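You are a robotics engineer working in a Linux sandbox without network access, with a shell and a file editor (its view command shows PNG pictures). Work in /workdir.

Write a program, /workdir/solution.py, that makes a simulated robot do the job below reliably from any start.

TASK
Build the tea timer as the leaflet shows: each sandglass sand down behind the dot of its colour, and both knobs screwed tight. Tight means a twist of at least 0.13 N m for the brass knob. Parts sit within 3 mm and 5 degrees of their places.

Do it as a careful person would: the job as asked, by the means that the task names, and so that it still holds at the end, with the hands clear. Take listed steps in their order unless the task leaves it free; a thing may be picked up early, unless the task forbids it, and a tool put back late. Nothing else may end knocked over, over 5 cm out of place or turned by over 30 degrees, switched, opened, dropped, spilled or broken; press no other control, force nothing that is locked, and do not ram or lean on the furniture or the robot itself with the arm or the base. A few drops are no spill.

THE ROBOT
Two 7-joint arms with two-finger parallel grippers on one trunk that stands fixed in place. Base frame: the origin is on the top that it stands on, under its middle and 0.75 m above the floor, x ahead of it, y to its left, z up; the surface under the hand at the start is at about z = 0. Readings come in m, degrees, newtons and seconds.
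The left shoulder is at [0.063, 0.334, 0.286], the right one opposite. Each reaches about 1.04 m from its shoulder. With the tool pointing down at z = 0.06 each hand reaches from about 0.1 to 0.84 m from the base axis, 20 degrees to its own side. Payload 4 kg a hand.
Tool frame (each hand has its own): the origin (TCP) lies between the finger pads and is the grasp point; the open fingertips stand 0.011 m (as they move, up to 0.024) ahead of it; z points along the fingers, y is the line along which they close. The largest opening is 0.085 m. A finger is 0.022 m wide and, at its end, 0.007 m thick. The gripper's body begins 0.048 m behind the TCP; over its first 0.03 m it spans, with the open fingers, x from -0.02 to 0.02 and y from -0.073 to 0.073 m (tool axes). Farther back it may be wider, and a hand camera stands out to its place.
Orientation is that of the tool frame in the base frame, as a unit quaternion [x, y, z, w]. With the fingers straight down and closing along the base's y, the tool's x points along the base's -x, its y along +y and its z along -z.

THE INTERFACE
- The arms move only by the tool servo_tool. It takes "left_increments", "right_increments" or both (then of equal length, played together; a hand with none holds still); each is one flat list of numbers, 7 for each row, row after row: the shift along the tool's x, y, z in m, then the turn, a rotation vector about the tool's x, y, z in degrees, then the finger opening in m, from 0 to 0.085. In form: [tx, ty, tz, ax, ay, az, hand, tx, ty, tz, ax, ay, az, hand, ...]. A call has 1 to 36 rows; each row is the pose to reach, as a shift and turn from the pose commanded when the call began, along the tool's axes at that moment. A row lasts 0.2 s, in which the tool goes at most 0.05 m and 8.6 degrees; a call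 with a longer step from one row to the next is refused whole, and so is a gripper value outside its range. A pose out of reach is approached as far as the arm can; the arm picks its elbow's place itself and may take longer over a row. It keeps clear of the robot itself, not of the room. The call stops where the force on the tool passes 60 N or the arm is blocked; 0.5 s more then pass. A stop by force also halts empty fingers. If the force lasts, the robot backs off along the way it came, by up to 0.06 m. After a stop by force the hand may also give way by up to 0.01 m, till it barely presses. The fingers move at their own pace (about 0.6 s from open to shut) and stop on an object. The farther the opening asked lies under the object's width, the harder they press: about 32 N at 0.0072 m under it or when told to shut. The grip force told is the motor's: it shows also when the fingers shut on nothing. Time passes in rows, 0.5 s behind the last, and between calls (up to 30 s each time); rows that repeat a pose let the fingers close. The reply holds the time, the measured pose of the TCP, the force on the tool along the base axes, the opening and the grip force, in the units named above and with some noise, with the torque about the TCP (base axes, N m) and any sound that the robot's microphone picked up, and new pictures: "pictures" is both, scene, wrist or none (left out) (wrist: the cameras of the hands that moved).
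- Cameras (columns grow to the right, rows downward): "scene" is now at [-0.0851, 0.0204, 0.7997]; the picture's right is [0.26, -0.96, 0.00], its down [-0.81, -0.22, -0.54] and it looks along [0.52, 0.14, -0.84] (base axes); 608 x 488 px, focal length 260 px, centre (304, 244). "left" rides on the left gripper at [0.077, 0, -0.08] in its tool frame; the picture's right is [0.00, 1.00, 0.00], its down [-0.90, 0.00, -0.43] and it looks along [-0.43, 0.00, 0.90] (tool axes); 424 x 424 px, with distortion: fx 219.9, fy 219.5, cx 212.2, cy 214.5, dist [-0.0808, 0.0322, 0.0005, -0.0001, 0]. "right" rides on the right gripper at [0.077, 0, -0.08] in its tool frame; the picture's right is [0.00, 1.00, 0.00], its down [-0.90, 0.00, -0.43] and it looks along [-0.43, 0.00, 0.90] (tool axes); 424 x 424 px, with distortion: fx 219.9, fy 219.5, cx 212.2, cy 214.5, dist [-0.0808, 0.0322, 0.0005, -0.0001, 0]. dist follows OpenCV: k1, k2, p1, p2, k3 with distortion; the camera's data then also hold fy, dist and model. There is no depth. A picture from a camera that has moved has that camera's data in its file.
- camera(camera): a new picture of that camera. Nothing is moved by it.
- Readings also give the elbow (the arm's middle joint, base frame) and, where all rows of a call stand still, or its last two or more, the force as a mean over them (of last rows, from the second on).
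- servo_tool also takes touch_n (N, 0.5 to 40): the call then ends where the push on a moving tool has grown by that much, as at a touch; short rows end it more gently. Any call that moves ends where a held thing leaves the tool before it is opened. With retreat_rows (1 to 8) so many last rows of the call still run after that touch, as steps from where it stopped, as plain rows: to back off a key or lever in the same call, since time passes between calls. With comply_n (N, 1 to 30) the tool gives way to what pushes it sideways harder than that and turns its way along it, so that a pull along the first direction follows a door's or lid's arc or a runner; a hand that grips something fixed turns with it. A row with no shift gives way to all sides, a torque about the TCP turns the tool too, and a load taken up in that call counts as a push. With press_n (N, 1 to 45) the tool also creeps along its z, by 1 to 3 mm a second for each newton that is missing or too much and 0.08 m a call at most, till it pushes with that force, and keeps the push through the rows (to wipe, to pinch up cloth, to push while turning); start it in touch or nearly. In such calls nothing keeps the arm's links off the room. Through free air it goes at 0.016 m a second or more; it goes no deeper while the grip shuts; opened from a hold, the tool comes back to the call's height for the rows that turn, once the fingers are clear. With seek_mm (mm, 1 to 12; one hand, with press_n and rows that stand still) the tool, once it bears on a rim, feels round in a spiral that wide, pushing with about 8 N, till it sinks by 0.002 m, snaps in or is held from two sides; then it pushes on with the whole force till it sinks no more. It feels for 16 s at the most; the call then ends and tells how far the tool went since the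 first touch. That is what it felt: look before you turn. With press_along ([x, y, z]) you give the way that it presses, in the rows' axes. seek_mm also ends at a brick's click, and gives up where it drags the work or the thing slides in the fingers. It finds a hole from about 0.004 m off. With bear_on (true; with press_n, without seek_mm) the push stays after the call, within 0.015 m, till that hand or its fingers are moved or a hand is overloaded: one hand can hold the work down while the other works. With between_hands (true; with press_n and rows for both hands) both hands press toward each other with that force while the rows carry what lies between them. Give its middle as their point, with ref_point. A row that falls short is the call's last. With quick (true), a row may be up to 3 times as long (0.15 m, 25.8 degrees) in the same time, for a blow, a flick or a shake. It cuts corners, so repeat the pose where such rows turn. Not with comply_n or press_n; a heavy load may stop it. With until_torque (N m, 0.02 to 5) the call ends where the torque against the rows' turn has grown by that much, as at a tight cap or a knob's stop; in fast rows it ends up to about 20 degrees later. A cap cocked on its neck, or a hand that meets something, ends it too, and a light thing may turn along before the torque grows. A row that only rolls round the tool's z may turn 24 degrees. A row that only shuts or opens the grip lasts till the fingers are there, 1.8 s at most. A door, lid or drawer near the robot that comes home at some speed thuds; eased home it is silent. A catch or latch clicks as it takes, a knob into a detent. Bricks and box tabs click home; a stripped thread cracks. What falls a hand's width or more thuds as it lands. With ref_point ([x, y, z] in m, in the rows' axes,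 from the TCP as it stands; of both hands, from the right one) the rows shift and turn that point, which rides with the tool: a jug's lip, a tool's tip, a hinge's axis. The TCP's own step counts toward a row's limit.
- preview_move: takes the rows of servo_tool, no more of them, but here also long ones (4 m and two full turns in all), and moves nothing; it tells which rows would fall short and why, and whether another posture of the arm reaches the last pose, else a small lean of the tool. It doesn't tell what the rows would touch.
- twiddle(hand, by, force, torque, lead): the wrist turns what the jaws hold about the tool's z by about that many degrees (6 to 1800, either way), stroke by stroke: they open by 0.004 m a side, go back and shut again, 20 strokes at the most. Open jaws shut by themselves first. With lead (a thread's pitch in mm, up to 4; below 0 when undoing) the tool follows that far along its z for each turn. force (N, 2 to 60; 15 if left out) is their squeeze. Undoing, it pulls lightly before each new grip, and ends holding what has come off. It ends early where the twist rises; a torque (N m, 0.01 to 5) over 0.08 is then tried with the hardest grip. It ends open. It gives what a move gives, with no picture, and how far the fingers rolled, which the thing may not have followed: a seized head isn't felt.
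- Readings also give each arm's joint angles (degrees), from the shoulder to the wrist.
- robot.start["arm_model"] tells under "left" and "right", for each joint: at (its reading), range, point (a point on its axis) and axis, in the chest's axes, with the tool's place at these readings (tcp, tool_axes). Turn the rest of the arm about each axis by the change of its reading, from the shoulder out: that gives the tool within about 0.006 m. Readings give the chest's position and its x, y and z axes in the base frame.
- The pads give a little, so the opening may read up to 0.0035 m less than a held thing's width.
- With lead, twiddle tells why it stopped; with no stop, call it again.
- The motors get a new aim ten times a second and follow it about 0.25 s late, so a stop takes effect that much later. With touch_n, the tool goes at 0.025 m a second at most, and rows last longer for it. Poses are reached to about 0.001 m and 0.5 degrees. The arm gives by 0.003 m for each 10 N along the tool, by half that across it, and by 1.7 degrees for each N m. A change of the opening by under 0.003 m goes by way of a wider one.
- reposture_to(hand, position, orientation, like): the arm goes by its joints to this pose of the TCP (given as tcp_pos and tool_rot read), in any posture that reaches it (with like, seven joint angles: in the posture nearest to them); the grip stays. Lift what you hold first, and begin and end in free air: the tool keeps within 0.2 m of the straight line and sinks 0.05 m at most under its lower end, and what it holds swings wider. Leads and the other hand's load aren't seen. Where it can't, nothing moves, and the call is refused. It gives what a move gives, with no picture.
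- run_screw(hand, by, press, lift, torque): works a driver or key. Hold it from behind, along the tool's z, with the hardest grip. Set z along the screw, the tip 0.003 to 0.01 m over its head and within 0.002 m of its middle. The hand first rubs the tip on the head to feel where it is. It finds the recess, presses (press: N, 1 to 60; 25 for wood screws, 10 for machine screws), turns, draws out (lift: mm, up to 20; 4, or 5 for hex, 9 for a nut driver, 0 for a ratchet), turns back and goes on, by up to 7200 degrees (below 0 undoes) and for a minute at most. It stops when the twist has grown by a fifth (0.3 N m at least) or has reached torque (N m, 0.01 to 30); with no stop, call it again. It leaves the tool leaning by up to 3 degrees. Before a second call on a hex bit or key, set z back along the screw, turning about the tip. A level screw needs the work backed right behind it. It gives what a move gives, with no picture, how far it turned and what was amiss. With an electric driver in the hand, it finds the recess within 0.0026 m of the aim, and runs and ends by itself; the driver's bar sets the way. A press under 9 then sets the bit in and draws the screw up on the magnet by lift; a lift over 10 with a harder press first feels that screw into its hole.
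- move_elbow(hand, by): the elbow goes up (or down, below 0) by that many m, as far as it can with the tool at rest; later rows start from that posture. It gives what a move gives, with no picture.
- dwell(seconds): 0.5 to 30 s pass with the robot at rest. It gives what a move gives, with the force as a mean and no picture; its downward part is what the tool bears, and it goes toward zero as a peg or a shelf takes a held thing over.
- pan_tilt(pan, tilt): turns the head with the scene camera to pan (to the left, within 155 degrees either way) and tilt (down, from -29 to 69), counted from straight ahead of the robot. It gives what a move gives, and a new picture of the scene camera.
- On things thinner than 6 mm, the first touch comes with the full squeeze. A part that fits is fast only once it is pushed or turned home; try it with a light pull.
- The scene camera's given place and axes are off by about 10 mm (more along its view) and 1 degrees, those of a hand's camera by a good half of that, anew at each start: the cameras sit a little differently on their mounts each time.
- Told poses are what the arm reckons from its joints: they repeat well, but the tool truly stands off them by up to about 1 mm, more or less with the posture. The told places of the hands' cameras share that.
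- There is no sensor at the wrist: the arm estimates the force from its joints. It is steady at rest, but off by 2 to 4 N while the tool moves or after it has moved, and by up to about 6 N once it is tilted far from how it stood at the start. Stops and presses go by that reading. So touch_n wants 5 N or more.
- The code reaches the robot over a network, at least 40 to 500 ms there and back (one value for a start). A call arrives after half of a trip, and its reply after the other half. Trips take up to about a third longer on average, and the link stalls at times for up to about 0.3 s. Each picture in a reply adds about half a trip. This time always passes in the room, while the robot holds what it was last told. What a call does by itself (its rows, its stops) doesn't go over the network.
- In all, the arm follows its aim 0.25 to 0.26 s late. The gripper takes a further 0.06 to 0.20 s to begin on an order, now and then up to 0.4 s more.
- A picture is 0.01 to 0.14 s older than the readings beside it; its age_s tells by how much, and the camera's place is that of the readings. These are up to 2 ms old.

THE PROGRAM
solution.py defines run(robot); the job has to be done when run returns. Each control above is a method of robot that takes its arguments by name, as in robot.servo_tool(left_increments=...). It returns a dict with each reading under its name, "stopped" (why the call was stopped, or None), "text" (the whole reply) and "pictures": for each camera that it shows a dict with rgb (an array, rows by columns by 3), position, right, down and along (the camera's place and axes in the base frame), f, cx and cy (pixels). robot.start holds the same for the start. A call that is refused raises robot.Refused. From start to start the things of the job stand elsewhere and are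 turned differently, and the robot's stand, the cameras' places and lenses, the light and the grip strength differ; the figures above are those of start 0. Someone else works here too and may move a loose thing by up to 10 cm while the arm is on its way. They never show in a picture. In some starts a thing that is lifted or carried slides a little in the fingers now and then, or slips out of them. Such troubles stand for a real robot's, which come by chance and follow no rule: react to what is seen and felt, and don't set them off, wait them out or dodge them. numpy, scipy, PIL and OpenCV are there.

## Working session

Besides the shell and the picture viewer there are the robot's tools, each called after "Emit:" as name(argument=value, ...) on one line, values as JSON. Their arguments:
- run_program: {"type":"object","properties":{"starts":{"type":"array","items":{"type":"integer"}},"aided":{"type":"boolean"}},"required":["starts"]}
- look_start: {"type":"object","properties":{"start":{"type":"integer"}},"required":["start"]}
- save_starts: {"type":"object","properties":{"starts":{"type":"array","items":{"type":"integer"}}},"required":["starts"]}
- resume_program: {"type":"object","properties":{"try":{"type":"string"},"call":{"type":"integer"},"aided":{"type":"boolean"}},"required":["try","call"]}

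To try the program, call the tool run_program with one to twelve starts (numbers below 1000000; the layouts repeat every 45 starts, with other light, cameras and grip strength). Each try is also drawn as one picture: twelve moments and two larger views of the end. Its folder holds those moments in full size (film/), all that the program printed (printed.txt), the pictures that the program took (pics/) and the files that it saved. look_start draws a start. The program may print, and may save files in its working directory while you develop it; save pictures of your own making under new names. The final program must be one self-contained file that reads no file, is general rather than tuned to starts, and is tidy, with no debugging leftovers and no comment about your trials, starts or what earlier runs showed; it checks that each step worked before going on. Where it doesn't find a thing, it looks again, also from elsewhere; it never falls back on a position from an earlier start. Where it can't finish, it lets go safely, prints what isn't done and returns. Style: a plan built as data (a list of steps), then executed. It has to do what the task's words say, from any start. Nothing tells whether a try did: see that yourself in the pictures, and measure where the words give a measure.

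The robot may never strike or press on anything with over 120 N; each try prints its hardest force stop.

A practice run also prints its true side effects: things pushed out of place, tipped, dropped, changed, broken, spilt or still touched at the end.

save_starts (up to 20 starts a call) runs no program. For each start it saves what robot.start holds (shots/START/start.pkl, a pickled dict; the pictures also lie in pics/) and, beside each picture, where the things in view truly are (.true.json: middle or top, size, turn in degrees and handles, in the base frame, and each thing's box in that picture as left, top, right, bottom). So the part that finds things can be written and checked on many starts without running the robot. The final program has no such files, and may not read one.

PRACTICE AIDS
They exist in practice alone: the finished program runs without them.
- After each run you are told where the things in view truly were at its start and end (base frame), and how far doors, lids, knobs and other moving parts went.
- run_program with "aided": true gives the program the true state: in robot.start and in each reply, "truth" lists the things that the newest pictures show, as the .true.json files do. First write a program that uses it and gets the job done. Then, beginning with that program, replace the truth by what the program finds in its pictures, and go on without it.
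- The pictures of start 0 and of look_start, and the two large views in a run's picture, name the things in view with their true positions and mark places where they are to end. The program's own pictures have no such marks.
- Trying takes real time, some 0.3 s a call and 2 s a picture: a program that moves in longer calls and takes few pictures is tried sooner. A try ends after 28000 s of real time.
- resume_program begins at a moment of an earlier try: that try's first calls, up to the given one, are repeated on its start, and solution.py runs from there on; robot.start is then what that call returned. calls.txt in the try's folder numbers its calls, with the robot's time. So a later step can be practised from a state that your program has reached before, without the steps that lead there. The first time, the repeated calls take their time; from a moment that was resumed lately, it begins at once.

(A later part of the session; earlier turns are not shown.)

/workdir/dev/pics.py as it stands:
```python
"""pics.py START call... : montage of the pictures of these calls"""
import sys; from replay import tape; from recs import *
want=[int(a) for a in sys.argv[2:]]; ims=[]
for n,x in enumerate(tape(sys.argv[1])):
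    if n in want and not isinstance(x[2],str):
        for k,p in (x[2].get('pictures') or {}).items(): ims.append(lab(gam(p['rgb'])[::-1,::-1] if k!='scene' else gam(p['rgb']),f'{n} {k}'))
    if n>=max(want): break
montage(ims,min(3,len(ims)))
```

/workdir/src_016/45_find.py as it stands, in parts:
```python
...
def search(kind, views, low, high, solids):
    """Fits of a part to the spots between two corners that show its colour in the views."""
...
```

Emit:
run_program(starts=[900,905,909,915,930,938,917,919,907,923,935,942], aided=true)

```text
start 900: the program ran to its end; ended at 1490 s after 520 calls; force stops 0; side effects: none; picture: runs/016_start900/film.png
truly, at the start (base frame, m): red sandglass middle [0.182, 0.305, 0.057], turned -93.0 degrees; green sandglass middle [0.218, 0.25, 0.056], turned 29.0 degrees; yellow sandglass middle [0.274, 0.371, 0.021], turned 12.0 degrees; turned pillar middle [0.3, -0.113, 0.05], turned -90.0 degrees; turned pillar middle [0.3, -0.198, 0.05], turned -90.0 degrees; walnut top plate middle [0.182, -0.157, 0.022], turned -90.0 degrees; brass knob middle [0.247, -0.113, 0.018], turned 180.0 degrees; brass knob middle [0.247, -0.198, 0.018], turned 180.0 degrees; kettle lid middle [0.456, -0.122, 0.207], turned to 80.0 degrees (shut 0.0, open 80.0); kettle lid button middle [0.452, -0.145, 0.148], slid to -0.0 (shut 0.0, open 0.003); tea timer leaflet middle [0.632, 0.205, 0.147], turned -90.0 degrees; electric kettle middle [0.461, -0.09, 0.074], turned -99.0 degrees; stoneware cup middle [0.419, 0.125, 0.035], turned 44.0 degrees; stoneware cup middle [0.527, 0.129, 0.035], turned -90.0 degrees; earbud case lid middle [0.382, 0.496, 0.02], turned to -0.0 degrees (shut 0.0, open 100.0);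 stoneware cup middle [0.419, 0.037, 0.035], turned 111.0 degrees
truly, at the end (base frame, m): red sandglass middle [0.246, 0.011, 0.066], turned 28.0 degrees; green sandglass middle [0.244, 0.091, 0.066], turned 45.0 degrees; yellow sandglass middle [0.245, 0.051, 0.066], turned 38.0 degrees; turned pillar middle [0.243, 0.122, 0.066], turned -68.0 degrees; turned pillar middle [0.246, -0.022, 0.066], turned -110.0 degrees; walnut top plate middle [0.244, 0.05, 0.114], turned -88.0 degrees; brass knob middle [0.243, 0.122, 0.129], turned 172.0 degrees; brass knob middle [0.246, -0.022, 0.129], turned 111.0 degrees
truly, parts that move: kettle lid turns from 0 (shut) to 80 (open) degrees: 80 at the start, 80 to 80 on the way, 80 at the end; kettle lid button slides from 0 (shut) to 3 (open) mm: -0 at the start, -0 to -0 on the way, -0 at the end; earbud case lid turns from 0 (shut) to 100 (open) degrees: -0 at the start, -0 to -0 on the way, -0 at the end; kettle switch turns from 0 (shut) to 14 (open) degrees: 0 at the start, 0 to 0 on the way, 0 at the end
Try 1 to set a knob on the right rod: the left arm was stopped: stopped (left hand): the held thing left the tool; the commanded pose is now the measured one.
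The tea timer is built.
520 calls 144 pics 1490 s sim 2536 s real 81 s cpu

start 905: the program ran to its end; ended at 1212 s after 460 calls; force stops 0; side effects: none; picture: runs/016_start905/film.png
truly, at the start (base frame, m): red sandglass middle [0.265, 0.337, 0.022], turned -25.0 degrees; green sandglass middle [0.283, 0.247, 0.056], turned 37.0 degrees; yellow sandglass middle [0.311, 0.29, 0.056], turned 6.0 degrees; turned pillar middle [0.334, -0.208, 0.05], turned -100.0 degrees; turned pillar middle [0.319, -0.291, 0.05], turned -100.0 degrees; walnut top plate middle [0.21, -0.231, 0.022], turned -100.0 degrees; brass knob middle [0.274, -0.181, 0.018], turned -154.0 degrees; brass knob middle [0.267, -0.282, 0.018], turned 170.0 degrees; kettle lid middle [0.506, -0.172, 0.207], turned to 80.0 degrees (shut 0.0, open 80.0); kettle lid button middle [0.502, -0.195, 0.148], slid to -0.0 (shut 0.0, open 0.003); tea timer leaflet middle [0.682, 0.155, 0.147], turned -90.0 degrees; stoneware cup middle [0.469, 0.075, 0.035], turned 44.0 degrees; electric kettle middle [0.511, -0.14, 0.074], turned -99.0 degrees; earbud case lid middle [0.432, 0.446, 0.02], turned to -0.0 degrees (shut 0.0, open 100.0); earbud case middle [0.432, 0.446, 0.007], turned -66.0 degrees; stoneware cup middle [0.577, 0.079, 0.035], turned -90.0 degrees
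truly, at the end (base frame, m): red sandglass middle [0.294, -0.039, 0.066], turned 41.0 degrees; green sandglass middle [0.295, 0.04, 0.066], turned 6.0 degrees; yellow sandglass middle [0.294, 0.001, 0.066], turned 80.0 degrees; turned pillar middle [0.296, 0.073, 0.066], turned -132.0 degrees; turned pillar middle [0.294, -0.071, 0.066], turned -40.0 degrees; walnut top plate middle [0.295, 0.0, 0.114], turned -90.0 degrees; brass knob middle [0.296, 0.073, 0.129], turned 162.0 degrees; brass knob middle [0.294, -0.071, 0.129], turned -123.0 degrees
truly, parts that move: kettle lid turns from 0 (shut) to 80 (open) degrees: 80 at the start, 80 to 80 on the way, 80 at the end; kettle lid button slides from 0 (shut) to 3 (open) mm: -0 at the start, -0 to -0 on the way, -0 at the end; earbud case lid turns from 0 (shut) to 100 (open) degrees: -0 at the start, -0 to -0 on the way, -0 at the end; kettle switch turns from 0 (shut) to 14 (open) degrees: 0 at the start, 0 to 0 on the way, 0 at the end; top desk drawer slides from 0 (shut) to 360 (open) mm: 0 at the start, 0 to 0 on the way, 0 at the end
The tea timer is built.
460 calls 131 pics 1212 s sim 2156 s real 83 s cpu

start 909: the program ran to its end; ended at 1216 s after 439 calls; force stops 0; side effects: none; picture: runs/016_start909/film.png
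truly, at the start (base frame, m): red sandglass middle [0.32, 0.274, 0.021], turned -42.0 degrees; green sandglass middle [0.327, 0.167, 0.056], turned -109.0 degrees; yellow sandglass middle [0.352, 0.212, 0.056], turned -15.0 degrees; turned pillar middle [0.341, -0.257, 0.05], turned -110.0 degrees; turned pillar middle [0.311, -0.337, 0.05], turned -110.0 degrees; walnut top plate middle [0.215, -0.258, 0.022], turned -110.0 degrees; brass knob middle [0.295, -0.214, 0.018], turned -6.0 degrees; brass knob middle [0.279, -0.275, 0.018], turned 161.0 degrees; kettle lid middle [0.506, -0.222, 0.207], turned to 80.0 degrees (shut 0.0, open 80.0); kettle lid button middle [0.502, -0.245, 0.148], slid to -0.0 (shut 0.0, open 0.003); electric kettle middle [0.511, -0.19, 0.074], turned -99.0 degrees; kettle switch middle [0.501, -0.251, 0.016], turned to 0.0 degrees (shut 0.0, open 14.0); stoneware cup middle [0.469, 0.025, 0.035], turned 44.0 degrees; sandglass board middle [0.323, 0.176, 0.008], turned -94.0 degrees; tea timer leaflet middle [0.682, 0.105, 0.147], turned -90.0 degrees; stoneware cup middle [0.577, 0.029, 0.035], turned -90.0 degrees
truly, at the end (base frame, m): red sandglass middle [0.295, -0.09, 0.066], turned -40.0 degrees; green sandglass middle [0.296, -0.011, 0.066], turned -94.0 degrees; yellow sandglass middle [0.295, -0.049, 0.066], turned -59.0 degrees; turned pillar middle [0.296, 0.022, 0.066], turned -55.0 degrees; turned pillar middle [0.296, -0.123, 0.066], turned -123.0 degrees; walnut top plate middle [0.296, -0.05, 0.114], turned -90.0 degrees; brass knob middle [0.295, 0.022, 0.129], turned -68.0 degrees; brass knob middle [0.295, -0.122, 0.129], turned 64.0 degrees
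truly, parts that move: kettle lid turns from 0 (shut) to 80 (open) degrees: 80 at the start, 80 to 80 on the way, 80 at the end; kettle lid button slides from 0 (shut) to 3 (open) mm: -0 at the start, -0 to -0 on the way, -0 at the end; kettle switch turns from 0 (shut) to 14 (open) degrees: 0 at the start, 0 to 0 on the way, 0 at the end; top desk drawer slides from 0 (shut) to 360 (open) mm: 0 at the start, 0 to 0 on the way, 0 at the end; earbud case lid turns from 0 (shut) to 100 (open) degrees: -0 at the start, -0 to -0 on the way, -0 at the end
The tea timer is built.
439 calls 129 pics 1216 s sim 2111 s real 75 s cpu

start 915: the program ran to its end; ended at 1309 s after 456 calls; force stops 0; side effects: none; picture: runs/016_start915/film.png
truly, at the start (base frame, m): red sandglass middle [0.257, 0.237, 0.056], turned -163.0 degrees; green sandglass middle [0.21, 0.115, 0.048], turned -52.0 degrees; yellow sandglass middle [0.315, 0.219, 0.025], turned 145.0 degrees; turned pillar middle [0.342, -0.199, 0.05], turned -105.0 degrees; turned pillar middle [0.32, -0.281, 0.05], turned -105.0 degrees; walnut top plate middle [0.216, -0.212, 0.022], turned -105.0 degrees; brass knob middle [0.291, -0.185, 0.018], turned 165.0 degrees; brass knob middle [0.278, -0.242, 0.018], turned 144.0 degrees; kettle lid middle [0.506, -0.172, 0.207], turned to 80.0 degrees (shut 0.0, open 80.0); kettle lid button middle [0.502, -0.195, 0.148], slid to -0.0 (shut 0.0, open 0.003); electric kettle middle [0.511, -0.14, 0.074], turned -99.0 degrees; kettle switch middle [0.501, -0.201, 0.016], turned to 0.0 degrees (shut 0.0, open 14.0); stoneware cup middle [0.469, 0.075, 0.035], turned 44.0 degrees; sandglass board middle [0.306, 0.233, 0.008], turned -87.0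 degrees; stoneware cup middle [0.468, -0.013, 0.035], turned 111.0 degrees; tea timer leaflet middle [0.682, 0.155, 0.147], turned -90.0 degrees
truly, at the end (base frame, m): red sandglass middle [0.296, -0.038, 0.066], turned 152.0 degrees; green sandglass middle [0.295, 0.042, 0.066], turned -97.0 degrees; yellow sandglass middle [0.296, 0.001, 0.066], turned -9.0 degrees; turned pillar middle [0.296, 0.074, 0.066], turned -60.0 degrees; turned pillar middle [0.296, -0.07, 0.066], turned -38.0 degrees; walnut top plate middle [0.296, 0.002, 0.114], turned -90.0 degrees; brass knob middle [0.296, 0.074, 0.129], turned -155.0 degrees; brass knob middle [0.295, -0.07, 0.129], turned 56.0 degrees
truly, parts that move: kettle lid turns from 0 (shut) to 80 (open) degrees: 80 at the start, 80 to 80 on the way, 80 at the end; kettle lid button slides from 0 (shut) to 3 (open) mm: -0 at the start, -0 to -0 on the way, -0 at the end; kettle switch turns from 0 (shut) to 14 (open) degrees: 0 at the start, 0 to 0 on the way, 0 at the end; earbud case lid turns from 0 (shut) to 100 (open) degrees: -0 at the start, -0 to -0 on the way, -0 at the end; top desk drawer slides from 0 (shut) to 360 (open) mm: 0 at the start, 0 to 0 on the way, 0 at the end; middle desk drawer slides from 0 (shut) to 360 (open) mm: 0 at the start, 0 to 0 on the way, 0 at the end
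The tea timer is built.
456 calls 133 pics 1309 s sim 2300 s real 80 s cpu

start 930: the program ran to its end; ended at 1220 s after 432 calls; force stops 0; side effects: none; picture: runs/016_start930/film.png
truly, at the start (base frame, m): red sandglass middle [0.295, 0.331, 0.02], turned 58.0 degrees; green sandglass middle [0.248, 0.259, 0.056], turned -87.0 degrees; yellow sandglass middle [0.333, 0.34, 0.057], turned -103.0 degrees; turned pillar middle [0.364, -0.067, 0.05], turned -84.0 degrees; turned pillar middle [0.373, -0.152, 0.05], turned -84.0 degrees; walnut top plate middle [0.252, -0.124, 0.022], turned -84.0 degrees; brass knob middle [0.313, -0.043, 0.018], turned -178.0 degrees; brass knob middle [0.32, -0.157, 0.018], turned -174.0 degrees; kettle lid middle [0.506, -0.072, 0.207], turned to 80.0 degrees (shut 0.0, open 80.0); kettle lid button middle [0.502, -0.095, 0.148], slid to -0.0 (shut 0.0, open 0.003); earbud case lid middle [0.432, 0.546, 0.02], turned to -0.0 degrees (shut 0.0, open 100.0); tea timer leaflet middle [0.682, 0.255, 0.147], turned -90.0 degrees; lipstick middle [0.475, 0.553, 0.006], turned -74.0 degrees; electric kettle middle [0.511, -0.04, 0.074], turned -99.0 degrees; kettle base middle [0.562, 0.555, 0.015], turned -90.0 degrees; mobile phone middle [0.313, 0.479, 0.005], turned -84.0 degrees
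truly, at the end (base frame, m): red sandglass middle [0.294, 0.061, 0.066], turned 155.0 degrees; green sandglass middle [0.293, 0.141, 0.066], turned -116.0 degrees; yellow sandglass middle [0.293, 0.101, 0.066], turned -43.0 degrees; turned pillar middle [0.293, 0.173, 0.066], turned -100.0 degrees; turned pillar middle [0.295, 0.029, 0.066], turned -38.0 degrees; walnut top plate middle [0.294, 0.101, 0.114], turned -89.0 degrees; brass knob middle [0.293, 0.173, 0.129], turned 131.0 degrees; brass knob middle [0.295, 0.029, 0.129], turned -108.0 degrees
truly, parts that move: kettle lid turns from 0 (shut) to 80 (open) degrees: 80 at the start, 80 to 80 on the way, 80 at the end; kettle lid button slides from 0 (shut) to 3 (open) mm: -0 at the start, -0 to -0 on the way, -0 at the end; earbud case lid turns from 0 (shut) to 100 (open) degrees: -0 at the start, -0 to -0 on the way, -0 at the end; kettle switch turns from 0 (shut) to 14 (open) degrees: 0 at the start, 0 to 0 on the way, 0 at the end; top desk drawer slides from 0 (shut) to 360 (open) mm: 0 at the start, 0 to 0 on the way, 0 at the end
The tea timer is built.
432 calls 127 pics 1220 s sim 2143 s real 94 s cpu

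start 938: the program ran to its end; ended at 1204 s after 447 calls; force stops 0; side effects: none; picture: runs/016_start938/film.png
truly, at the start (base frame, m): red sandglass middle [0.256, 0.175, 0.02], turned -151.0 degrees; green sandglass middle [0.297, 0.255, 0.02], turned -7.0 degrees; yellow sandglass middle [0.323, 0.266, 0.057], turned -73.0 degrees; turned pillar middle [0.345, -0.18, 0.05], turned -103.0 degrees; turned pillar middle [0.325, -0.263, 0.05], turned -103.0 degrees; walnut top plate middle [0.22, -0.197, 0.022], turned -103.0 degrees; brass knob middle [0.293, -0.168, 0.018], turned 167.0 degrees; brass knob middle [0.277, -0.289, 0.018], turned -76.0 degrees; kettle lid middle [0.506, -0.172, 0.207], turned to 80.0 degrees (shut 0.0, open 80.0); kettle lid button middle [0.502, -0.195, 0.148], slid to -0.0 (shut 0.0, open 0.003); electric kettle middle [0.511, -0.14, 0.074], turned -99.0 degrees; kettle switch middle [0.501, -0.201, 0.016], turned to 0.0 degrees (shut 0.0, open 14.0); stoneware cup middle [0.469, 0.075, 0.035], turned 44.0 degrees; stoneware cup middle [0.468, -0.013, 0.035], turned 111.0 degrees; tea timer leaflet middle [0.682, 0.155, 0.147], turned -90.0 degrees; stoneware cup middle [0.568, -0.013, 0.035], turned -23.0 degrees
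truly, at the end (base frame, m): red sandglass middle [0.296, -0.04, 0.066], turned 34.0 degrees; green sandglass middle [0.295, 0.04, 0.066], turned -24.0 degrees; yellow sandglass middle [0.295, 0.001, 0.066], turned -148.0 degrees; turned pillar middle [0.295, 0.073, 0.066], turned -133.0 degrees; turned pillar middle [0.296, -0.071, 0.066], turned -133.0 degrees; walnut top plate middle [0.296, 0.0, 0.114], turned -89.0 degrees; brass knob middle [0.295, 0.072, 0.129], turned -156.0 degrees; brass knob middle [0.296, -0.072, 0.129], turned 53.0 degrees
truly, parts that move: kettle lid turns from 0 (shut) to 80 (open) degrees: 80 at the start, 80 to 80 on the way, 80 at the end; kettle lid button slides from 0 (shut) to 3 (open) mm: -0 at the start, -0 to -0 on the way, -0 at the end; kettle switch turns from 0 (shut) to 14 (open) degrees: 0 at the start, 0 to 0 on the way, 0 at the end; top desk drawer slides from 0 (shut) to 360 (open) mm: 0 at the start, 0 to 0 on the way, 0 at the end; earbud case lid turns from 0 (shut) to 100 (open) degrees: -0 at the start, -0 to -0 on the way, -0 at the end
The tea timer is built.
447 calls 128 pics 1204 s sim 2201 s real 82 s cpu

start 917: the program ran to its end; ended at 1440 s after 548 calls; force stops 0; side effects: none; picture: runs/016_start917/film.png
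truly, at the start (base frame, m): red sandglass middle [0.199, 0.179, 0.056], turned -42.0 degrees; green sandglass middle [0.26, 0.014, 0.027], turned 153.0 degrees; yellow sandglass middle [0.284, 0.17, 0.057], turned -86.0 degrees; turned pillar middle [0.289, -0.279, 0.05], turned -77.0 degrees; turned pillar middle [0.308, -0.361, 0.05], turned -77.0 degrees; walnut top plate middle [0.184, -0.348, 0.022], turned -77.0 degrees; brass knob middle [0.238, -0.29, 0.018], turned -167.0 degrees; brass knob middle [0.26, -0.411, 0.018], turned -87.0 degrees; kettle lid middle [0.456, -0.272, 0.207], turned to 80.0 degrees (shut 0.0, open 80.0); kettle lid button middle [0.452, -0.295, 0.148], slid to -0.0 (shut 0.0, open 0.003); tea timer leaflet middle [0.632, 0.055, 0.147], turned -90.0 degrees; electric kettle middle [0.461, -0.24, 0.074], turned -99.0 degrees; kettle switch middle [0.451, -0.301, 0.016], turned to 0.0 degrees (shut 0.0, open 14.0); stoneware cup middle [0.527, -0.021, 0.035], turned -90.0 degrees; stoneware cup middle [0.419, -0.025, 0.035], turned 44.0 degrees; bottle cap middle [0.65, 0.373, 0.174], turned -52.0 degrees
truly, at the end (base frame, m): red sandglass middle [0.245, -0.139, 0.066], turned 17.0 degrees; green sandglass middle [0.246, -0.06, 0.066], turned -89.0 degrees; yellow sandglass middle [0.246, -0.099, 0.066], turned -146.0 degrees; turned pillar middle [0.245, -0.171, 0.066], turned -25.0 degrees; turned pillar middle [0.246, -0.027, 0.066], turned 68.0 degrees; walnut top plate middle [0.245, -0.099, 0.114], turned 90.0 degrees; brass knob middle [0.246, -0.027, 0.129], turned 143.0 degrees; brass knob middle [0.245, -0.171, 0.129], turned -168.0 degrees
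truly, parts that move: kettle lid turns from 0 (shut) to 80 (open) degrees: 80 at the start, 80 to 80 on the way, 80 at the end; kettle lid button slides from 0 (shut) to 3 (open) mm: -0 at the start, -0 to -0 on the way, -0 at the end; kettle switch turns from 0 (shut) to 14 (open) degrees: 0 at the start, 0 to 0 on the way, 0 at the end; earbud case lid turns from 0 (shut) to 100 (open) degrees: -0 at the start, -0 to -0 on the way, -0 at the end
Try 1 to stand the green sandglass behind its dot: the green sandglass slipped out of the fingers.
Try 1 to slip a pillar over the left rod: the left arm was stopped: stopped (left hand): the held thing left the tool; the commanded pose is now the measured one.
The tea timer is built.
548 calls 143 pics 1440 s sim 2467 s real 99 s cpu

start 919: the program ran to its end; ended at 1322 s after 484 calls; force stops 0; side effects: none; picture: runs/016_start919/film.png
truly, at the start (base frame, m): red sandglass middle [0.292, 0.322, 0.012], turned -84.0 degrees; green sandglass middle [0.351, 0.22, 0.02], turned -98.0 degrees; yellow sandglass middle [0.334, 0.259, 0.057], turned -95.0 degrees; turned pillar middle [0.36, -0.191, 0.05], turned -89.0 degrees; turned pillar middle [0.362, -0.276, 0.05], turned -89.0 degrees; walnut top plate middle [0.243, -0.239, 0.022], turned -89.0 degrees; brass knob middle [0.21, -0.062, 0.01], turned 55.0 degrees; brass knob middle [0.309, -0.277, 0.018], turned -179.0 degrees; kettle lid middle [0.506, -0.172, 0.207], turned to 80.0 degrees (shut 0.0, open 80.0); kettle lid button middle [0.502, -0.195, 0.148], slid to -0.0 (shut 0.0, open 0.003); electric kettle middle [0.511, -0.14, 0.074], turned -99.0 degrees; stoneware cup middle [0.468, -0.013, 0.035], turned 111.0 degrees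; stoneware cup middle [0.568, -0.013, 0.035], turned -23.0 degrees; kettle switch middle [0.501, -0.201, 0.016], turned to 0.0 degrees (shut 0.0, open 14.0); stoneware cup middle [0.469, 0.075, 0.035], turned 44.0 degrees; slate timer foot middle [0.295, 0.0, 0.065], turned -90.0 degrees
truly, at the end (base frame, m): red sandglass middle [0.296, -0.04, 0.066], turned -134.0 degrees; green sandglass middle [0.295, 0.039, 0.066], turned 42.0 degrees; yellow sandglass middle [0.296, 0.0, 0.066], turned 175.0 degrees; turned pillar middle [0.296, 0.071, 0.066], turned -85.0 degrees; turned pillar middle [0.296, -0.073, 0.066], turned -21.0 degrees; walnut top plate middle [0.295, -0.001, 0.114], turned -90.0 degrees; brass knob middle [0.295, 0.071, 0.129], turned 8.0 degrees; brass knob middle [0.295, -0.073, 0.129], turned 40.0 degrees
truly, parts that move: kettle lid turns from 0 (shut) to 80 (open) degrees: 80 at the start, 80 to 80 on the way, 80 at the end; kettle lid button slides from 0 (shut) to 3 (open) mm: -0 at the start, -0 to -0 on the way, -0 at the end; kettle switch turns from 0 (shut) to 14 (open) degrees: 0 at the start, 0 to 0 on the way, 0 at the end; earbud case lid turns from 0 (shut) to 100 (open) degrees: -0 at the start, -0 to -0 on the way, -0 at the end; top desk drawer slides from 0 (shut) to 360 (open) mm: 0 at the start, 0 to 0 on the way, 0 at the end
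Try 1 to stand the green sandglass behind its dot: no hand can take the green sandglass as it lies.
Try 2 to stand the green sandglass behind its dot: no hand can take the green sandglass as it lies.
The tea timer is built.
484 calls 136 pics 1322 s sim 2350 s real 89 s cpu

start 907: the program ran to its end; ended at 1243 s after 456 calls; force stops 0; side effects: none; picture: runs/016_start907/film.png
truly, at the start (base frame, m): red sandglass middle [0.17, 0.229, 0.056], turned 43.0 degrees; green sandglass middle [0.236, 0.18, 0.057], turned -87.0 degrees; yellow sandglass middle [0.292, 0.253, 0.057], turned -87.0 degrees; turned pillar middle [0.304, -0.21, 0.05], turned -90.0 degrees; turned pillar middle [0.304, -0.295, 0.05], turned -90.0 degrees; walnut top plate middle [0.186, -0.255, 0.022], turned -90.0 degrees; brass knob middle [0.251, -0.21, 0.018], turned 180.0 degrees; brass knob middle [0.234, -0.29, 0.018], turned 88.0 degrees; kettle lid middle [0.456, -0.172, 0.207], turned to 80.0 degrees (shut 0.0, open 80.0); kettle lid button middle [0.452, -0.195, 0.148], slid to -0.0 (shut 0.0, open 0.003); electric kettle middle [0.461, -0.14, 0.074], turned -99.0 degrees; kettle switch middle [0.451, -0.201, 0.016], turned to 0.0 degrees (shut 0.0, open 14.0); stoneware cup middle [0.419, -0.013, 0.035], turned 111.0 degrees; tea timer leaflet middle [0.632, 0.155, 0.147], turned -90.0 degrees; stoneware cup middle [0.518, -0.013, 0.035], turned -23.0 degrees; stoneware cup middle [0.419, 0.075, 0.035], turned 44.0 degrees
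truly, at the end (base frame, m): red sandglass middle [0.244, -0.039, 0.066], turned -47.0 degrees; green sandglass middle [0.244, 0.04, 0.066], turned -162.0 degrees; yellow sandglass middle [0.245, 0.001, 0.066], turned -117.0 degrees; turned pillar middle [0.245, 0.072, 0.066], turned -21.0 degrees; turned pillar middle [0.245, -0.072, 0.066], turned -22.0 degrees; walnut top plate middle [0.245, 0.0, 0.114], turned 90.0 degrees; brass knob middle [0.245, 0.072, 0.129], turned 127.0 degrees; brass knob middle [0.245, -0.072, 0.129], turned -18.0 degrees
truly, parts that move: kettle lid turns from 0 (shut) to 80 (open) degrees: 80 at the start, 80 to 80 on the way, 80 at the end; kettle lid button slides from 0 (shut) to 3 (open) mm: -0 at the start, -0 to -0 on the way, -0 at the end; kettle switch turns from 0 (shut) to 14 (open) degrees: 0 at the start, 0 to 0 on the way, 0 at the end; earbud case lid turns from 0 (shut) to 100 (open) degrees: -0 at the start, -0 to -0 on the way, -0 at the end
The tea timer is built.
456 calls 126 pics 1242 s sim 2158 s real 76 s cpu

start 923: the program ran to its end; ended at 1211 s after 464 calls; force stops 0; side effects: none; picture: runs/016_start923/film.png
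truly, at the start (base frame, m): red sandglass middle [0.186, 0.276, 0.057], turned -96.0 degrees; green sandglass middle [0.266, 0.118, 0.048], turned 10.0 degrees; yellow sandglass middle [0.29, 0.26, 0.057], turned -96.0 degrees; turned pillar middle [0.308, -0.168, 0.05], turned -80.0 degrees; turned pillar middle [0.323, -0.251, 0.05], turned -80.0 degrees; walnut top plate middle [0.199, -0.232, 0.022], turned -80.0 degrees; brass knob middle [0.256, -0.177, 0.018], turned -170.0 degrees; brass knob middle [0.252, -0.227, 0.018], turned 99.0 degrees; kettle lid middle [0.456, -0.172, 0.207], turned to 80.0 degrees (shut 0.0, open 80.0); kettle lid button middle [0.452, -0.195, 0.148], slid to -0.0 (shut 0.0, open 0.003); electric kettle middle [0.461, -0.14, 0.074], turned -99.0 degrees; tea timer leaflet middle [0.632, 0.155, 0.147], turned -90.0 degrees; stoneware cup middle [0.419, 0.075, 0.035], turned 44.0 degrees; stoneware cup middle [0.527, 0.079, 0.035], turned -90.0 degrees; stoneware cup middle [0.518, -0.013, 0.035], turned -23.0 degrees; stoneware cup middle [0.418, -0.013, 0.035], turned 111.0 degrees
truly, at the end (base frame, m): red sandglass middle [0.244, -0.04, 0.066], turned -50.0 degrees; green sandglass middle [0.244, 0.04, 0.066], turned 10.0 degrees; yellow sandglass middle [0.245, 0.0, 0.066], turned -170.0 degrees; turned pillar middle [0.244, 0.072, 0.066], turned -35.0 degrees; turned pillar middle [0.245, -0.072, 0.066], turned -34.0 degrees; walnut top plate middle [0.244, -0.001, 0.114], turned -90.0 degrees; brass knob middle [0.245, 0.072, 0.129], turned 131.0 degrees; brass knob middle [0.245, -0.072, 0.129], turned -12.0 degrees
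truly, parts that move: kettle lid turns from 0 (shut) to 80 (open) degrees: 80 at the start, 80 to 80 on the way, 80 at the end; kettle lid button slides from 0 (shut) to 3 (open) mm: -0 at the start, -0 to -0 on the way, -0 at the end; earbud case lid turns from 0 (shut) to 100 (open) degrees: -0 at the start, -0 to -0 on the way, -0 at the end; kettle switch turns from 0 (shut) to 14 (open) degrees: 0 at the start, 0 to 0 on the way, 0 at the end
The tea timer is built.
464 calls 130 pics 1211 s sim 2184 s real 77 s cpu

start 935: the program ran to its end; ended at 1472 s after 606 calls; force stops 0; side effects: timer knob0 on the floor; picture: runs/016_start935/film.png
truly, at the start (base frame, m): red sandglass middle [0.256, 0.32, 0.056], turned -125.0 degrees; green sandglass middle [0.276, 0.237, 0.057], turned -92.0 degrees; yellow sandglass middle [0.339, 0.305, 0.057], turned -92.0 degrees; turned pillar middle [0.377, -0.158, 0.05], turned -100.0 degrees; turned pillar middle [0.361, -0.241, 0.05], turned -100.0 degrees; walnut top plate middle [0.252, -0.181, 0.022], turned -100.0 degrees; brass knob middle [0.322, -0.118, 0.018], turned 156.0 degrees; brass knob middle [0.309, -0.232, 0.018], turned 170.0 degrees; kettle lid middle [0.508, -0.125, 0.207], turned to 80.0 degrees (shut 0.0, open 80.0); kettle lid button middle [0.506, -0.148, 0.148], slid to -0.0 (shut 0.0, open 0.003); electric kettle middle [0.51, -0.093, 0.074], turned -94.0 degrees; kettle switch middle [0.506, -0.154, 0.016], turned to 0.0 degrees (shut 0.0, open 14.0); stoneware cup middle [0.568, 0.037, 0.035], turned -23.0 degrees; stoneware cup middle [0.469, 0.037, 0.035], turned 111.0 degrees; stoneware cup middle [0.577, 0.129, 0.035], turned -90.0 degrees; stoneware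 cup middle [0.469, 0.125, 0.035], turned 44.0 degrees
truly, at the end (base frame, m): red sandglass middle [0.292, 0.004, 0.066], turned 161.0 degrees; green sandglass middle [0.283, 0.083, 0.066], turned -26.0 degrees; yellow sandglass middle [0.288, 0.044, 0.066], turned -176.0 degrees; turned pillar middle [0.279, 0.115, 0.066], turned -151.0 degrees; turned pillar middle [0.295, -0.029, 0.066], turned -19.0 degrees; walnut top plate middle [0.288, 0.043, 0.114], turned -84.0 degrees; brass knob middle [0.296, -0.028, 0.135], turned -91.0 degrees
truly, parts that move: kettle lid turns from 0 (shut) to 80 (open) degrees: 80 at the start, 80 to 80 on the way, 80 at the end; kettle lid button slides from 0 (shut) to 3 (open) mm: -0 at the start, -0 to -0 on the way, -0 at the end; kettle switch turns from 0 (shut) to 14 (open) degrees: 0 at the start, 0 to 0 on the way, 0 at the end; top desk drawer slides from 0 (shut) to 360 (open) mm: 0 at the start, 0 to 0 on the way, 0 at the end; earbud case lid turns from 0 (shut) to 100 (open) degrees: -0 at the start, -0 to -0 on the way, -0 at the end
Try 1 to set a knob on the left rod: the left arm was stopped: stopped (left hand): the held thing left the tool; the commanded pose is now the measured one.
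Try 2 to set a knob on the left rod: the brass knob slipped out of the fingers.
Try 1 to set a knob on the right rod: out of place: brass knob.
Try 3 to set a knob on the left rod: the brass knob is nowhere to be seen.
Not done: set a knob on the left rod; screw the knob on the left rod tight; screw the knob on the right rod tight.
606 calls 188 pics 1472 s sim 2272 s real 111 s cpu

start 942: the program ran to its end; ended at 1185 s after 446 calls; force stops 0; side effects: none; picture: runs/016_start942/film.png
truly, at the start (base frame, m): red sandglass middle [0.217, 0.196, 0.057], turned -84.0 degrees; green sandglass middle [0.28, 0.099, 0.056], turned -136.0 degrees; yellow sandglass middle [0.29, 0.228, 0.056], turned 31.0 degrees; turned pillar middle [0.37, -0.254, 0.05], turned -94.0 degrees; turned pillar middle [0.365, -0.339, 0.05], turned -94.0 degrees; walnut top plate middle [0.249, -0.292, 0.022], turned -94.0 degrees; brass knob middle [0.317, -0.251, 0.018], turned 176.0 degrees; brass knob middle [0.312, -0.336, 0.018], turned 176.0 degrees; kettle lid middle [0.506, -0.222, 0.207], turned to 80.0 degrees (shut 0.0, open 80.0); kettle lid button middle [0.502, -0.245, 0.148], slid to -0.0 (shut 0.0, open 0.003); stoneware cup middle [0.469, 0.025, 0.035], turned 44.0 degrees; tea timer leaflet middle [0.682, 0.105, 0.147], turned -90.0 degrees; stoneware cup middle [0.577, 0.029, 0.035], turned -90.0 degrees; stoneware cup middle [0.468, -0.063, 0.035], turned 111.0 degrees; stoneware cup middle [0.568, -0.063, 0.035], turned -23.0 degrees; sandglass board middle [0.271, 0.162, 0.008], turned -84.0 degrees
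truly, at the end (base frame, m): red sandglass middle [0.294, -0.089, 0.066], turned -159.0 degrees; green sandglass middle [0.295, -0.009, 0.066], turned -178.0 degrees; yellow sandglass middle [0.294, -0.049, 0.066], turned -4.0 degrees; turned pillar middle [0.295, 0.023, 0.066], turned -49.0 degrees; turned pillar middle [0.295, -0.121, 0.066], turned -112.0 degrees; walnut top plate middle [0.295, -0.05, 0.114], turned -90.0 degrees; brass knob middle [0.295, 0.022, 0.129], turned -147.0 degrees; brass knob middle [0.295, -0.122, 0.129], turned -130.0 degrees
truly, parts that move: kettle lid turns from 0 (shut) to 80 (open) degrees: 80 at the start, 80 to 80 on the way, 80 at the end; kettle lid button slides from 0 (shut) to 3 (open) mm: -0 at the start, -0 to -0 on the way, -0 at the end; kettle switch turns from 0 (shut) to 14 (open) degrees: 0 at the start, 0 to 0 on the way, 0 at the end; top desk drawer slides from 0 (shut) to 360 (open) mm: 0 at the start, 0 to 0 on the way, 0 at the end; earbud case lid turns from 0 (shut) to 100 (open) degrees: -0 at the start, -0 to -0 on the way, -0 at the end
The tea timer is built.
446 calls 134 pics 1185 s sim 2112 s real 76 s cpu
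```

```bash
cd /workdir; awk -F'[][ ]' '$2>=300' runs/016_start935/log.txt | cut -c1-190 | head -60
```

```text
[305 t714] review 3 brass knob 0.93 err[-0.2  0.3 -2. ] tilt 0/0
[305 t714] choose brass knob [ 320.8 -117.7   16. ] left 1.3 lean 0 open 45
[319 t748] picked left open 0.0264 grip 33.7 in hand [-0.   0.  21.5] [ -0.    0.  -57.3]
[320 t751] STOP reposture_to stopped (left hand): the held thing left the tool; the commanded pose is now the measured one
[320 t751] TXT heard: thud
[320 t751] RAISE bring the left arm was stopped: stopped (left hand): the held thing left the tool; the commanded pose is now the measured one
[322 t754] STOP reposture_to stopped (left hand): the held thing left the tool; the commanded pose is now the measured one
[326 t765] MOVED brass knob 79 [0.233, -0.209, 0.02] 44
[331 t776] review 3 brass knob 0.87 err[-0.9  0.7 -1.9] tilt 0/0 | brass knob 0.63 err[-0.5 -1.2  4.1] tilt 180/44
[331 t776] choose brass knob [ 308.1 -231.3   16.1] left 1.3 lean 0 open 45
[345 t808] RAISE pick the brass knob slipped out of the fingers
[347 t811] STOP reposture_to stopped (left hand): the held thing left the tool; the commanded pose is now the measured one
[359 t839] review 3 brass knob 0.65 err[-1.2 -0.1 -2.2] tilt 0/0 | brass knob 0.61 err[-0.7 -1.5 -1.7] tilt 0/44
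[359 t839] choose brass knob [ 232.3 -210.5   18.3] left 0.5 lean 0 open 45
[372 t869] picked left open 0.0291 grip 40.3 in hand [-0.3  0.  21.9] [ -0.1   0.  -57.3]
[374 t873] RAISE route the right arm has no free way
[379 t885]   gauge foot [294.3  49.7] 0.2 s0.66 part 0.24/0.57 wide 0.41 [-0.2  0.1 22.1] -0.1 off [-0.   0.4 29.7] err[-1.3 -2.  -2.5] tilt 0/46
[383 t890]   gauge foot [294.2  49.5] 0.4 s0.62 part 0.27/0.59 wide 0.48 [ 0.3  0.2 21.4] -0.1 off [ 0.2 -0.4 13. ] err[-0.9 -2.  -2.2] tilt 0/45
[384 t896]   lower True 4.0 F [-0.6 -0.2  0.1] at [295.  -22.1 139. ]
[386 t900]   PRESS {} F [-1.9  3.3  6.7] at [295.1 -22.3 138.9]
[388 t900]   gauge foot [294.2  49.6] 0.4 s0.64 part 0.22/0.56 wide 0.42 [ 0.3  0.2 21.8] -0.1 off [0.2 0.2 3.7] err[-0.9 -2.3 -1.5] tilt 0/46
[389 t904]   slide off [-0.3 -0.8 -3.2] [ 54.7  24.8  -1.5 103.    0.2  52.4   3.6]
[391 t904]   gauge foot [294.3  49.5] 0.5 s0.63 part 0.24/0.58 wide 0.44 [ 0.6  0.1 22.1] -0.1 off [-0.4 -1.   9. ] err[-0.4 -2.6 -2.2] tilt 1/46
[392 t909]   lower True 3.2 F [-0.5 -0.5  1.3] at [294.7 -22.2 138.2]
[394 t913]   PRESS {} F [-1.5  1.   7. ] at [294.8 -22.3 138.2]
[396 t931]   PRESS {'seek_mm': 2} F [-1.7 -2.7  7.1] at [294.6 -22.4 138.1]
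[398 t931]   gauge foot [294.   49.2] 0.6 s0.67 part 0.32/0.53 wide 0.44 [ 0.6  0.  22.6] -0.1 off [-0.1  0.4  2.8] err[-0.3 -2.4 -2.4] tilt 1/46
[399 t935]   slide off [-0.3  2.8 -3.3] [ 54.5  24.6  -2.6 103.1   1.9  52.7   2. ]
[401 t935]   gauge foot [294.1  49.3] 0.6 s0.62 part 0.37/0.54 [ 0.8 -0.1 22.1] -0.0 off [0.  2.7 9.8] err[-0.1 -3.  -2.5] tilt 1/47
[403 t941]   lower True 3.2 F [-2.8  0.8  1.2] at [294.9 -22.6 138.2]
[405 t944]   PRESS {} F [-3.5  2.2  6.8] at [295.1 -22.6 138.1]
[407 t957]   PRESS {'seek_mm': 3} F [-4.5 -3.7  6. ] at [287.9 -27.3 135.6]
[408 t958]   lower True 0.5 F [-1.6 -2.2  1.2] at [287.2 -27.3 135.5]
[409 t958] MOVED green sandglass 14 [0.283, 0.083, 0.066] 0
[409 t958] MOVED yellow sandglass 10 [0.288, 0.044, 0.066] 0
[409 t958] MOVED turned pillar 16 [0.28, 0.115, 0.066] 0
[409 t958] MOVED walnut top plate 9 [0.288, 0.043, 0.114] 0
[409 t958] MOVED slate timer foot 10 [0.288, 0.043, 0.065] 0
[410 t958]   gauge foot [287.6  42.4] 6.3 s0.66 part 0.28/0.33 wide 0.33 [ 0.7 -0.  21.8] 0.0 off [-8.6  2.1  1. ] err[-0.9 -2.2 -2.2] tilt 0/43
[412 t966] TXT heard: thud, thud
[412 t966]   let go [287.1 -27.2 135.8]
[414 t966] seated bra False 0.0 [ 0.1 -0.  -0.1] err[-14.8 205.  116.7] tilt 0/0 foot [288.2  42.6] 6.3 s0.77
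[423 t987] seated bra False 0.01 [-0.9  0.8 -1.2] err[-15.7 206.4 115.6] tilt 0/0 foot [288.1  43.2] 6.4 s0.75
[423 t987] RAISE build out of place: brass knob
[432 t1009] review 3 
[441 t1032] review 3 brass knob 0.84 err[-0.7  0.4 -2.1] tilt 0/0
[441 t1032] choose brass knob [ 310.3 -233.6   15.9] left 0.5 lean 0 open 45
[455 t1066] picked left open 0.0267 grip 34.7 in hand [-0.1  0.  20.8] [ -0.1   0.  -57.3]
[456 t1071] RAISE route the right arm has no free way
[460 t1080]   gauge foot [288.1  42.6] 6.2 s0.78 part 0.30/0.72 [-0.5  0.1 22.4] 0.0 off [ 0.1  1.  28.3] err[-0.9  0.  -2.9] tilt 0/0
[464 t1084]   gauge foot [288.1  42.7] 6.1 s0.76 part 0.41/0.70 [-0.5  0.1 20.5] 0.1 off [ 0.3  0.1 14. ] err[-0.8  0.2 -2.2] tilt 0/0
[467 t1087]   gauge foot [288.1  42.7] 6.1 s0.78 part 0.41/0.73 [ 0.   0.1 20.4] 0.1 off [ 0.4 -0.3 13. ] err[-0.8 -0.2 -1.3] tilt 0/0
[469 t1093]   lower True 2.0 F [-2.6  0.6  1. ] at [295.7 -29.  137. ]
[471 t1097]   PRESS {} F [-4.9  3.8  7.7] at [295.4 -28.7 133.7]
[472 t1099]   lower True -1.4 F [-2.9  0.2  0.8] at [295.5 -28.7 133.6]
[474 t1099]   gauge foot [288.1  42.5] 6.1 s0.76 part 0.36/0.68 [ 0.2  0.  20.7] 0.1 off [-0.4  0.3 -1.4] err[-0.5 -0.9 -1.7] tilt 0/0
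[476 t1105]   let go [295.5 -28.9 133.3]
[478 t1105] seated bra True 0.83 [-0.5 -0.3 -0.9] err[-0.5 -1.4 -1.1] tilt 0/0 foot [287.9  42.5] 6.4 s0.76
[485 t1127] review 3 
[492 t1147] review 3 
```

```bash
cd /workdir/dev && python - <<'EOF'
import glob,re,collections
d=collections.defaultdict(list)
for f in sorted(glob.glob('../runs/01[3-6]_start*/log.txt')):
    k=None
    for l in open(f):
        m=re.search(r'choose (.*?) \[',l)
        if m: k=m[1].split()[-1]
        m=re.search(r'(picked|handed over) .*open ([\d.]+)',l)
        if m: d[k].append((float(m[2])*1000,f.split('/')[2]))
for k,v in d.items():
    v.sort(); print(k,len(v),[round(x[0],1) for x in v[:4]],[(round(x[0],1),x[1]) for x in v[-4:]])
EOF
grep -h "brass knob.*tilt [0-9]*/4[0-9]" ../runs/01[3-6]*/log.txt | grep review | cut -c1-260 | head; python pics.py ../runs/016_start935 326 328 329 331 355 356 357 359 367 368 378 379
```

```text
sandglass 151 [23.1, 23.1, 23.2, 23.4] [(24.2, '014_start157'), (24.4, '014_start17'), (24.4, '014_start406'), (24.8, '013_start17')]
pillar 81 [17.8, 17.8, 17.9, 17.9] [(19.6, '016_start915'), (19.6, '016_start942'), (19.7, '013_start11'), (19.7, '016_start930')]
plate 41 [39.9, 39.9, 39.9, 39.9] [(40.0, '016_start942'), (40.1, '013_start29'), (40.1, '013_start29'), (40.2, '014_start157')]
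knob 79 [25.9, 25.9, 25.9, 26.0] [(26.9, '015_start490'), (26.9, '016_start909'), (27.1, '016_start900'), (29.1, '016_start935')]
[331 t776] review 3 brass knob 0.87 err[-0.9  0.7 -1.9] tilt 0/0 | brass knob 0.63 err[-0.5 -1.2  4.1] tilt 180/44
[359 t839] review 3 brass knob 0.65 err[-1.2 -0.1 -2.2] tilt 0/0 | brass knob 0.61 err[-0.7 -1.5 -1.7] tilt 0/44
```

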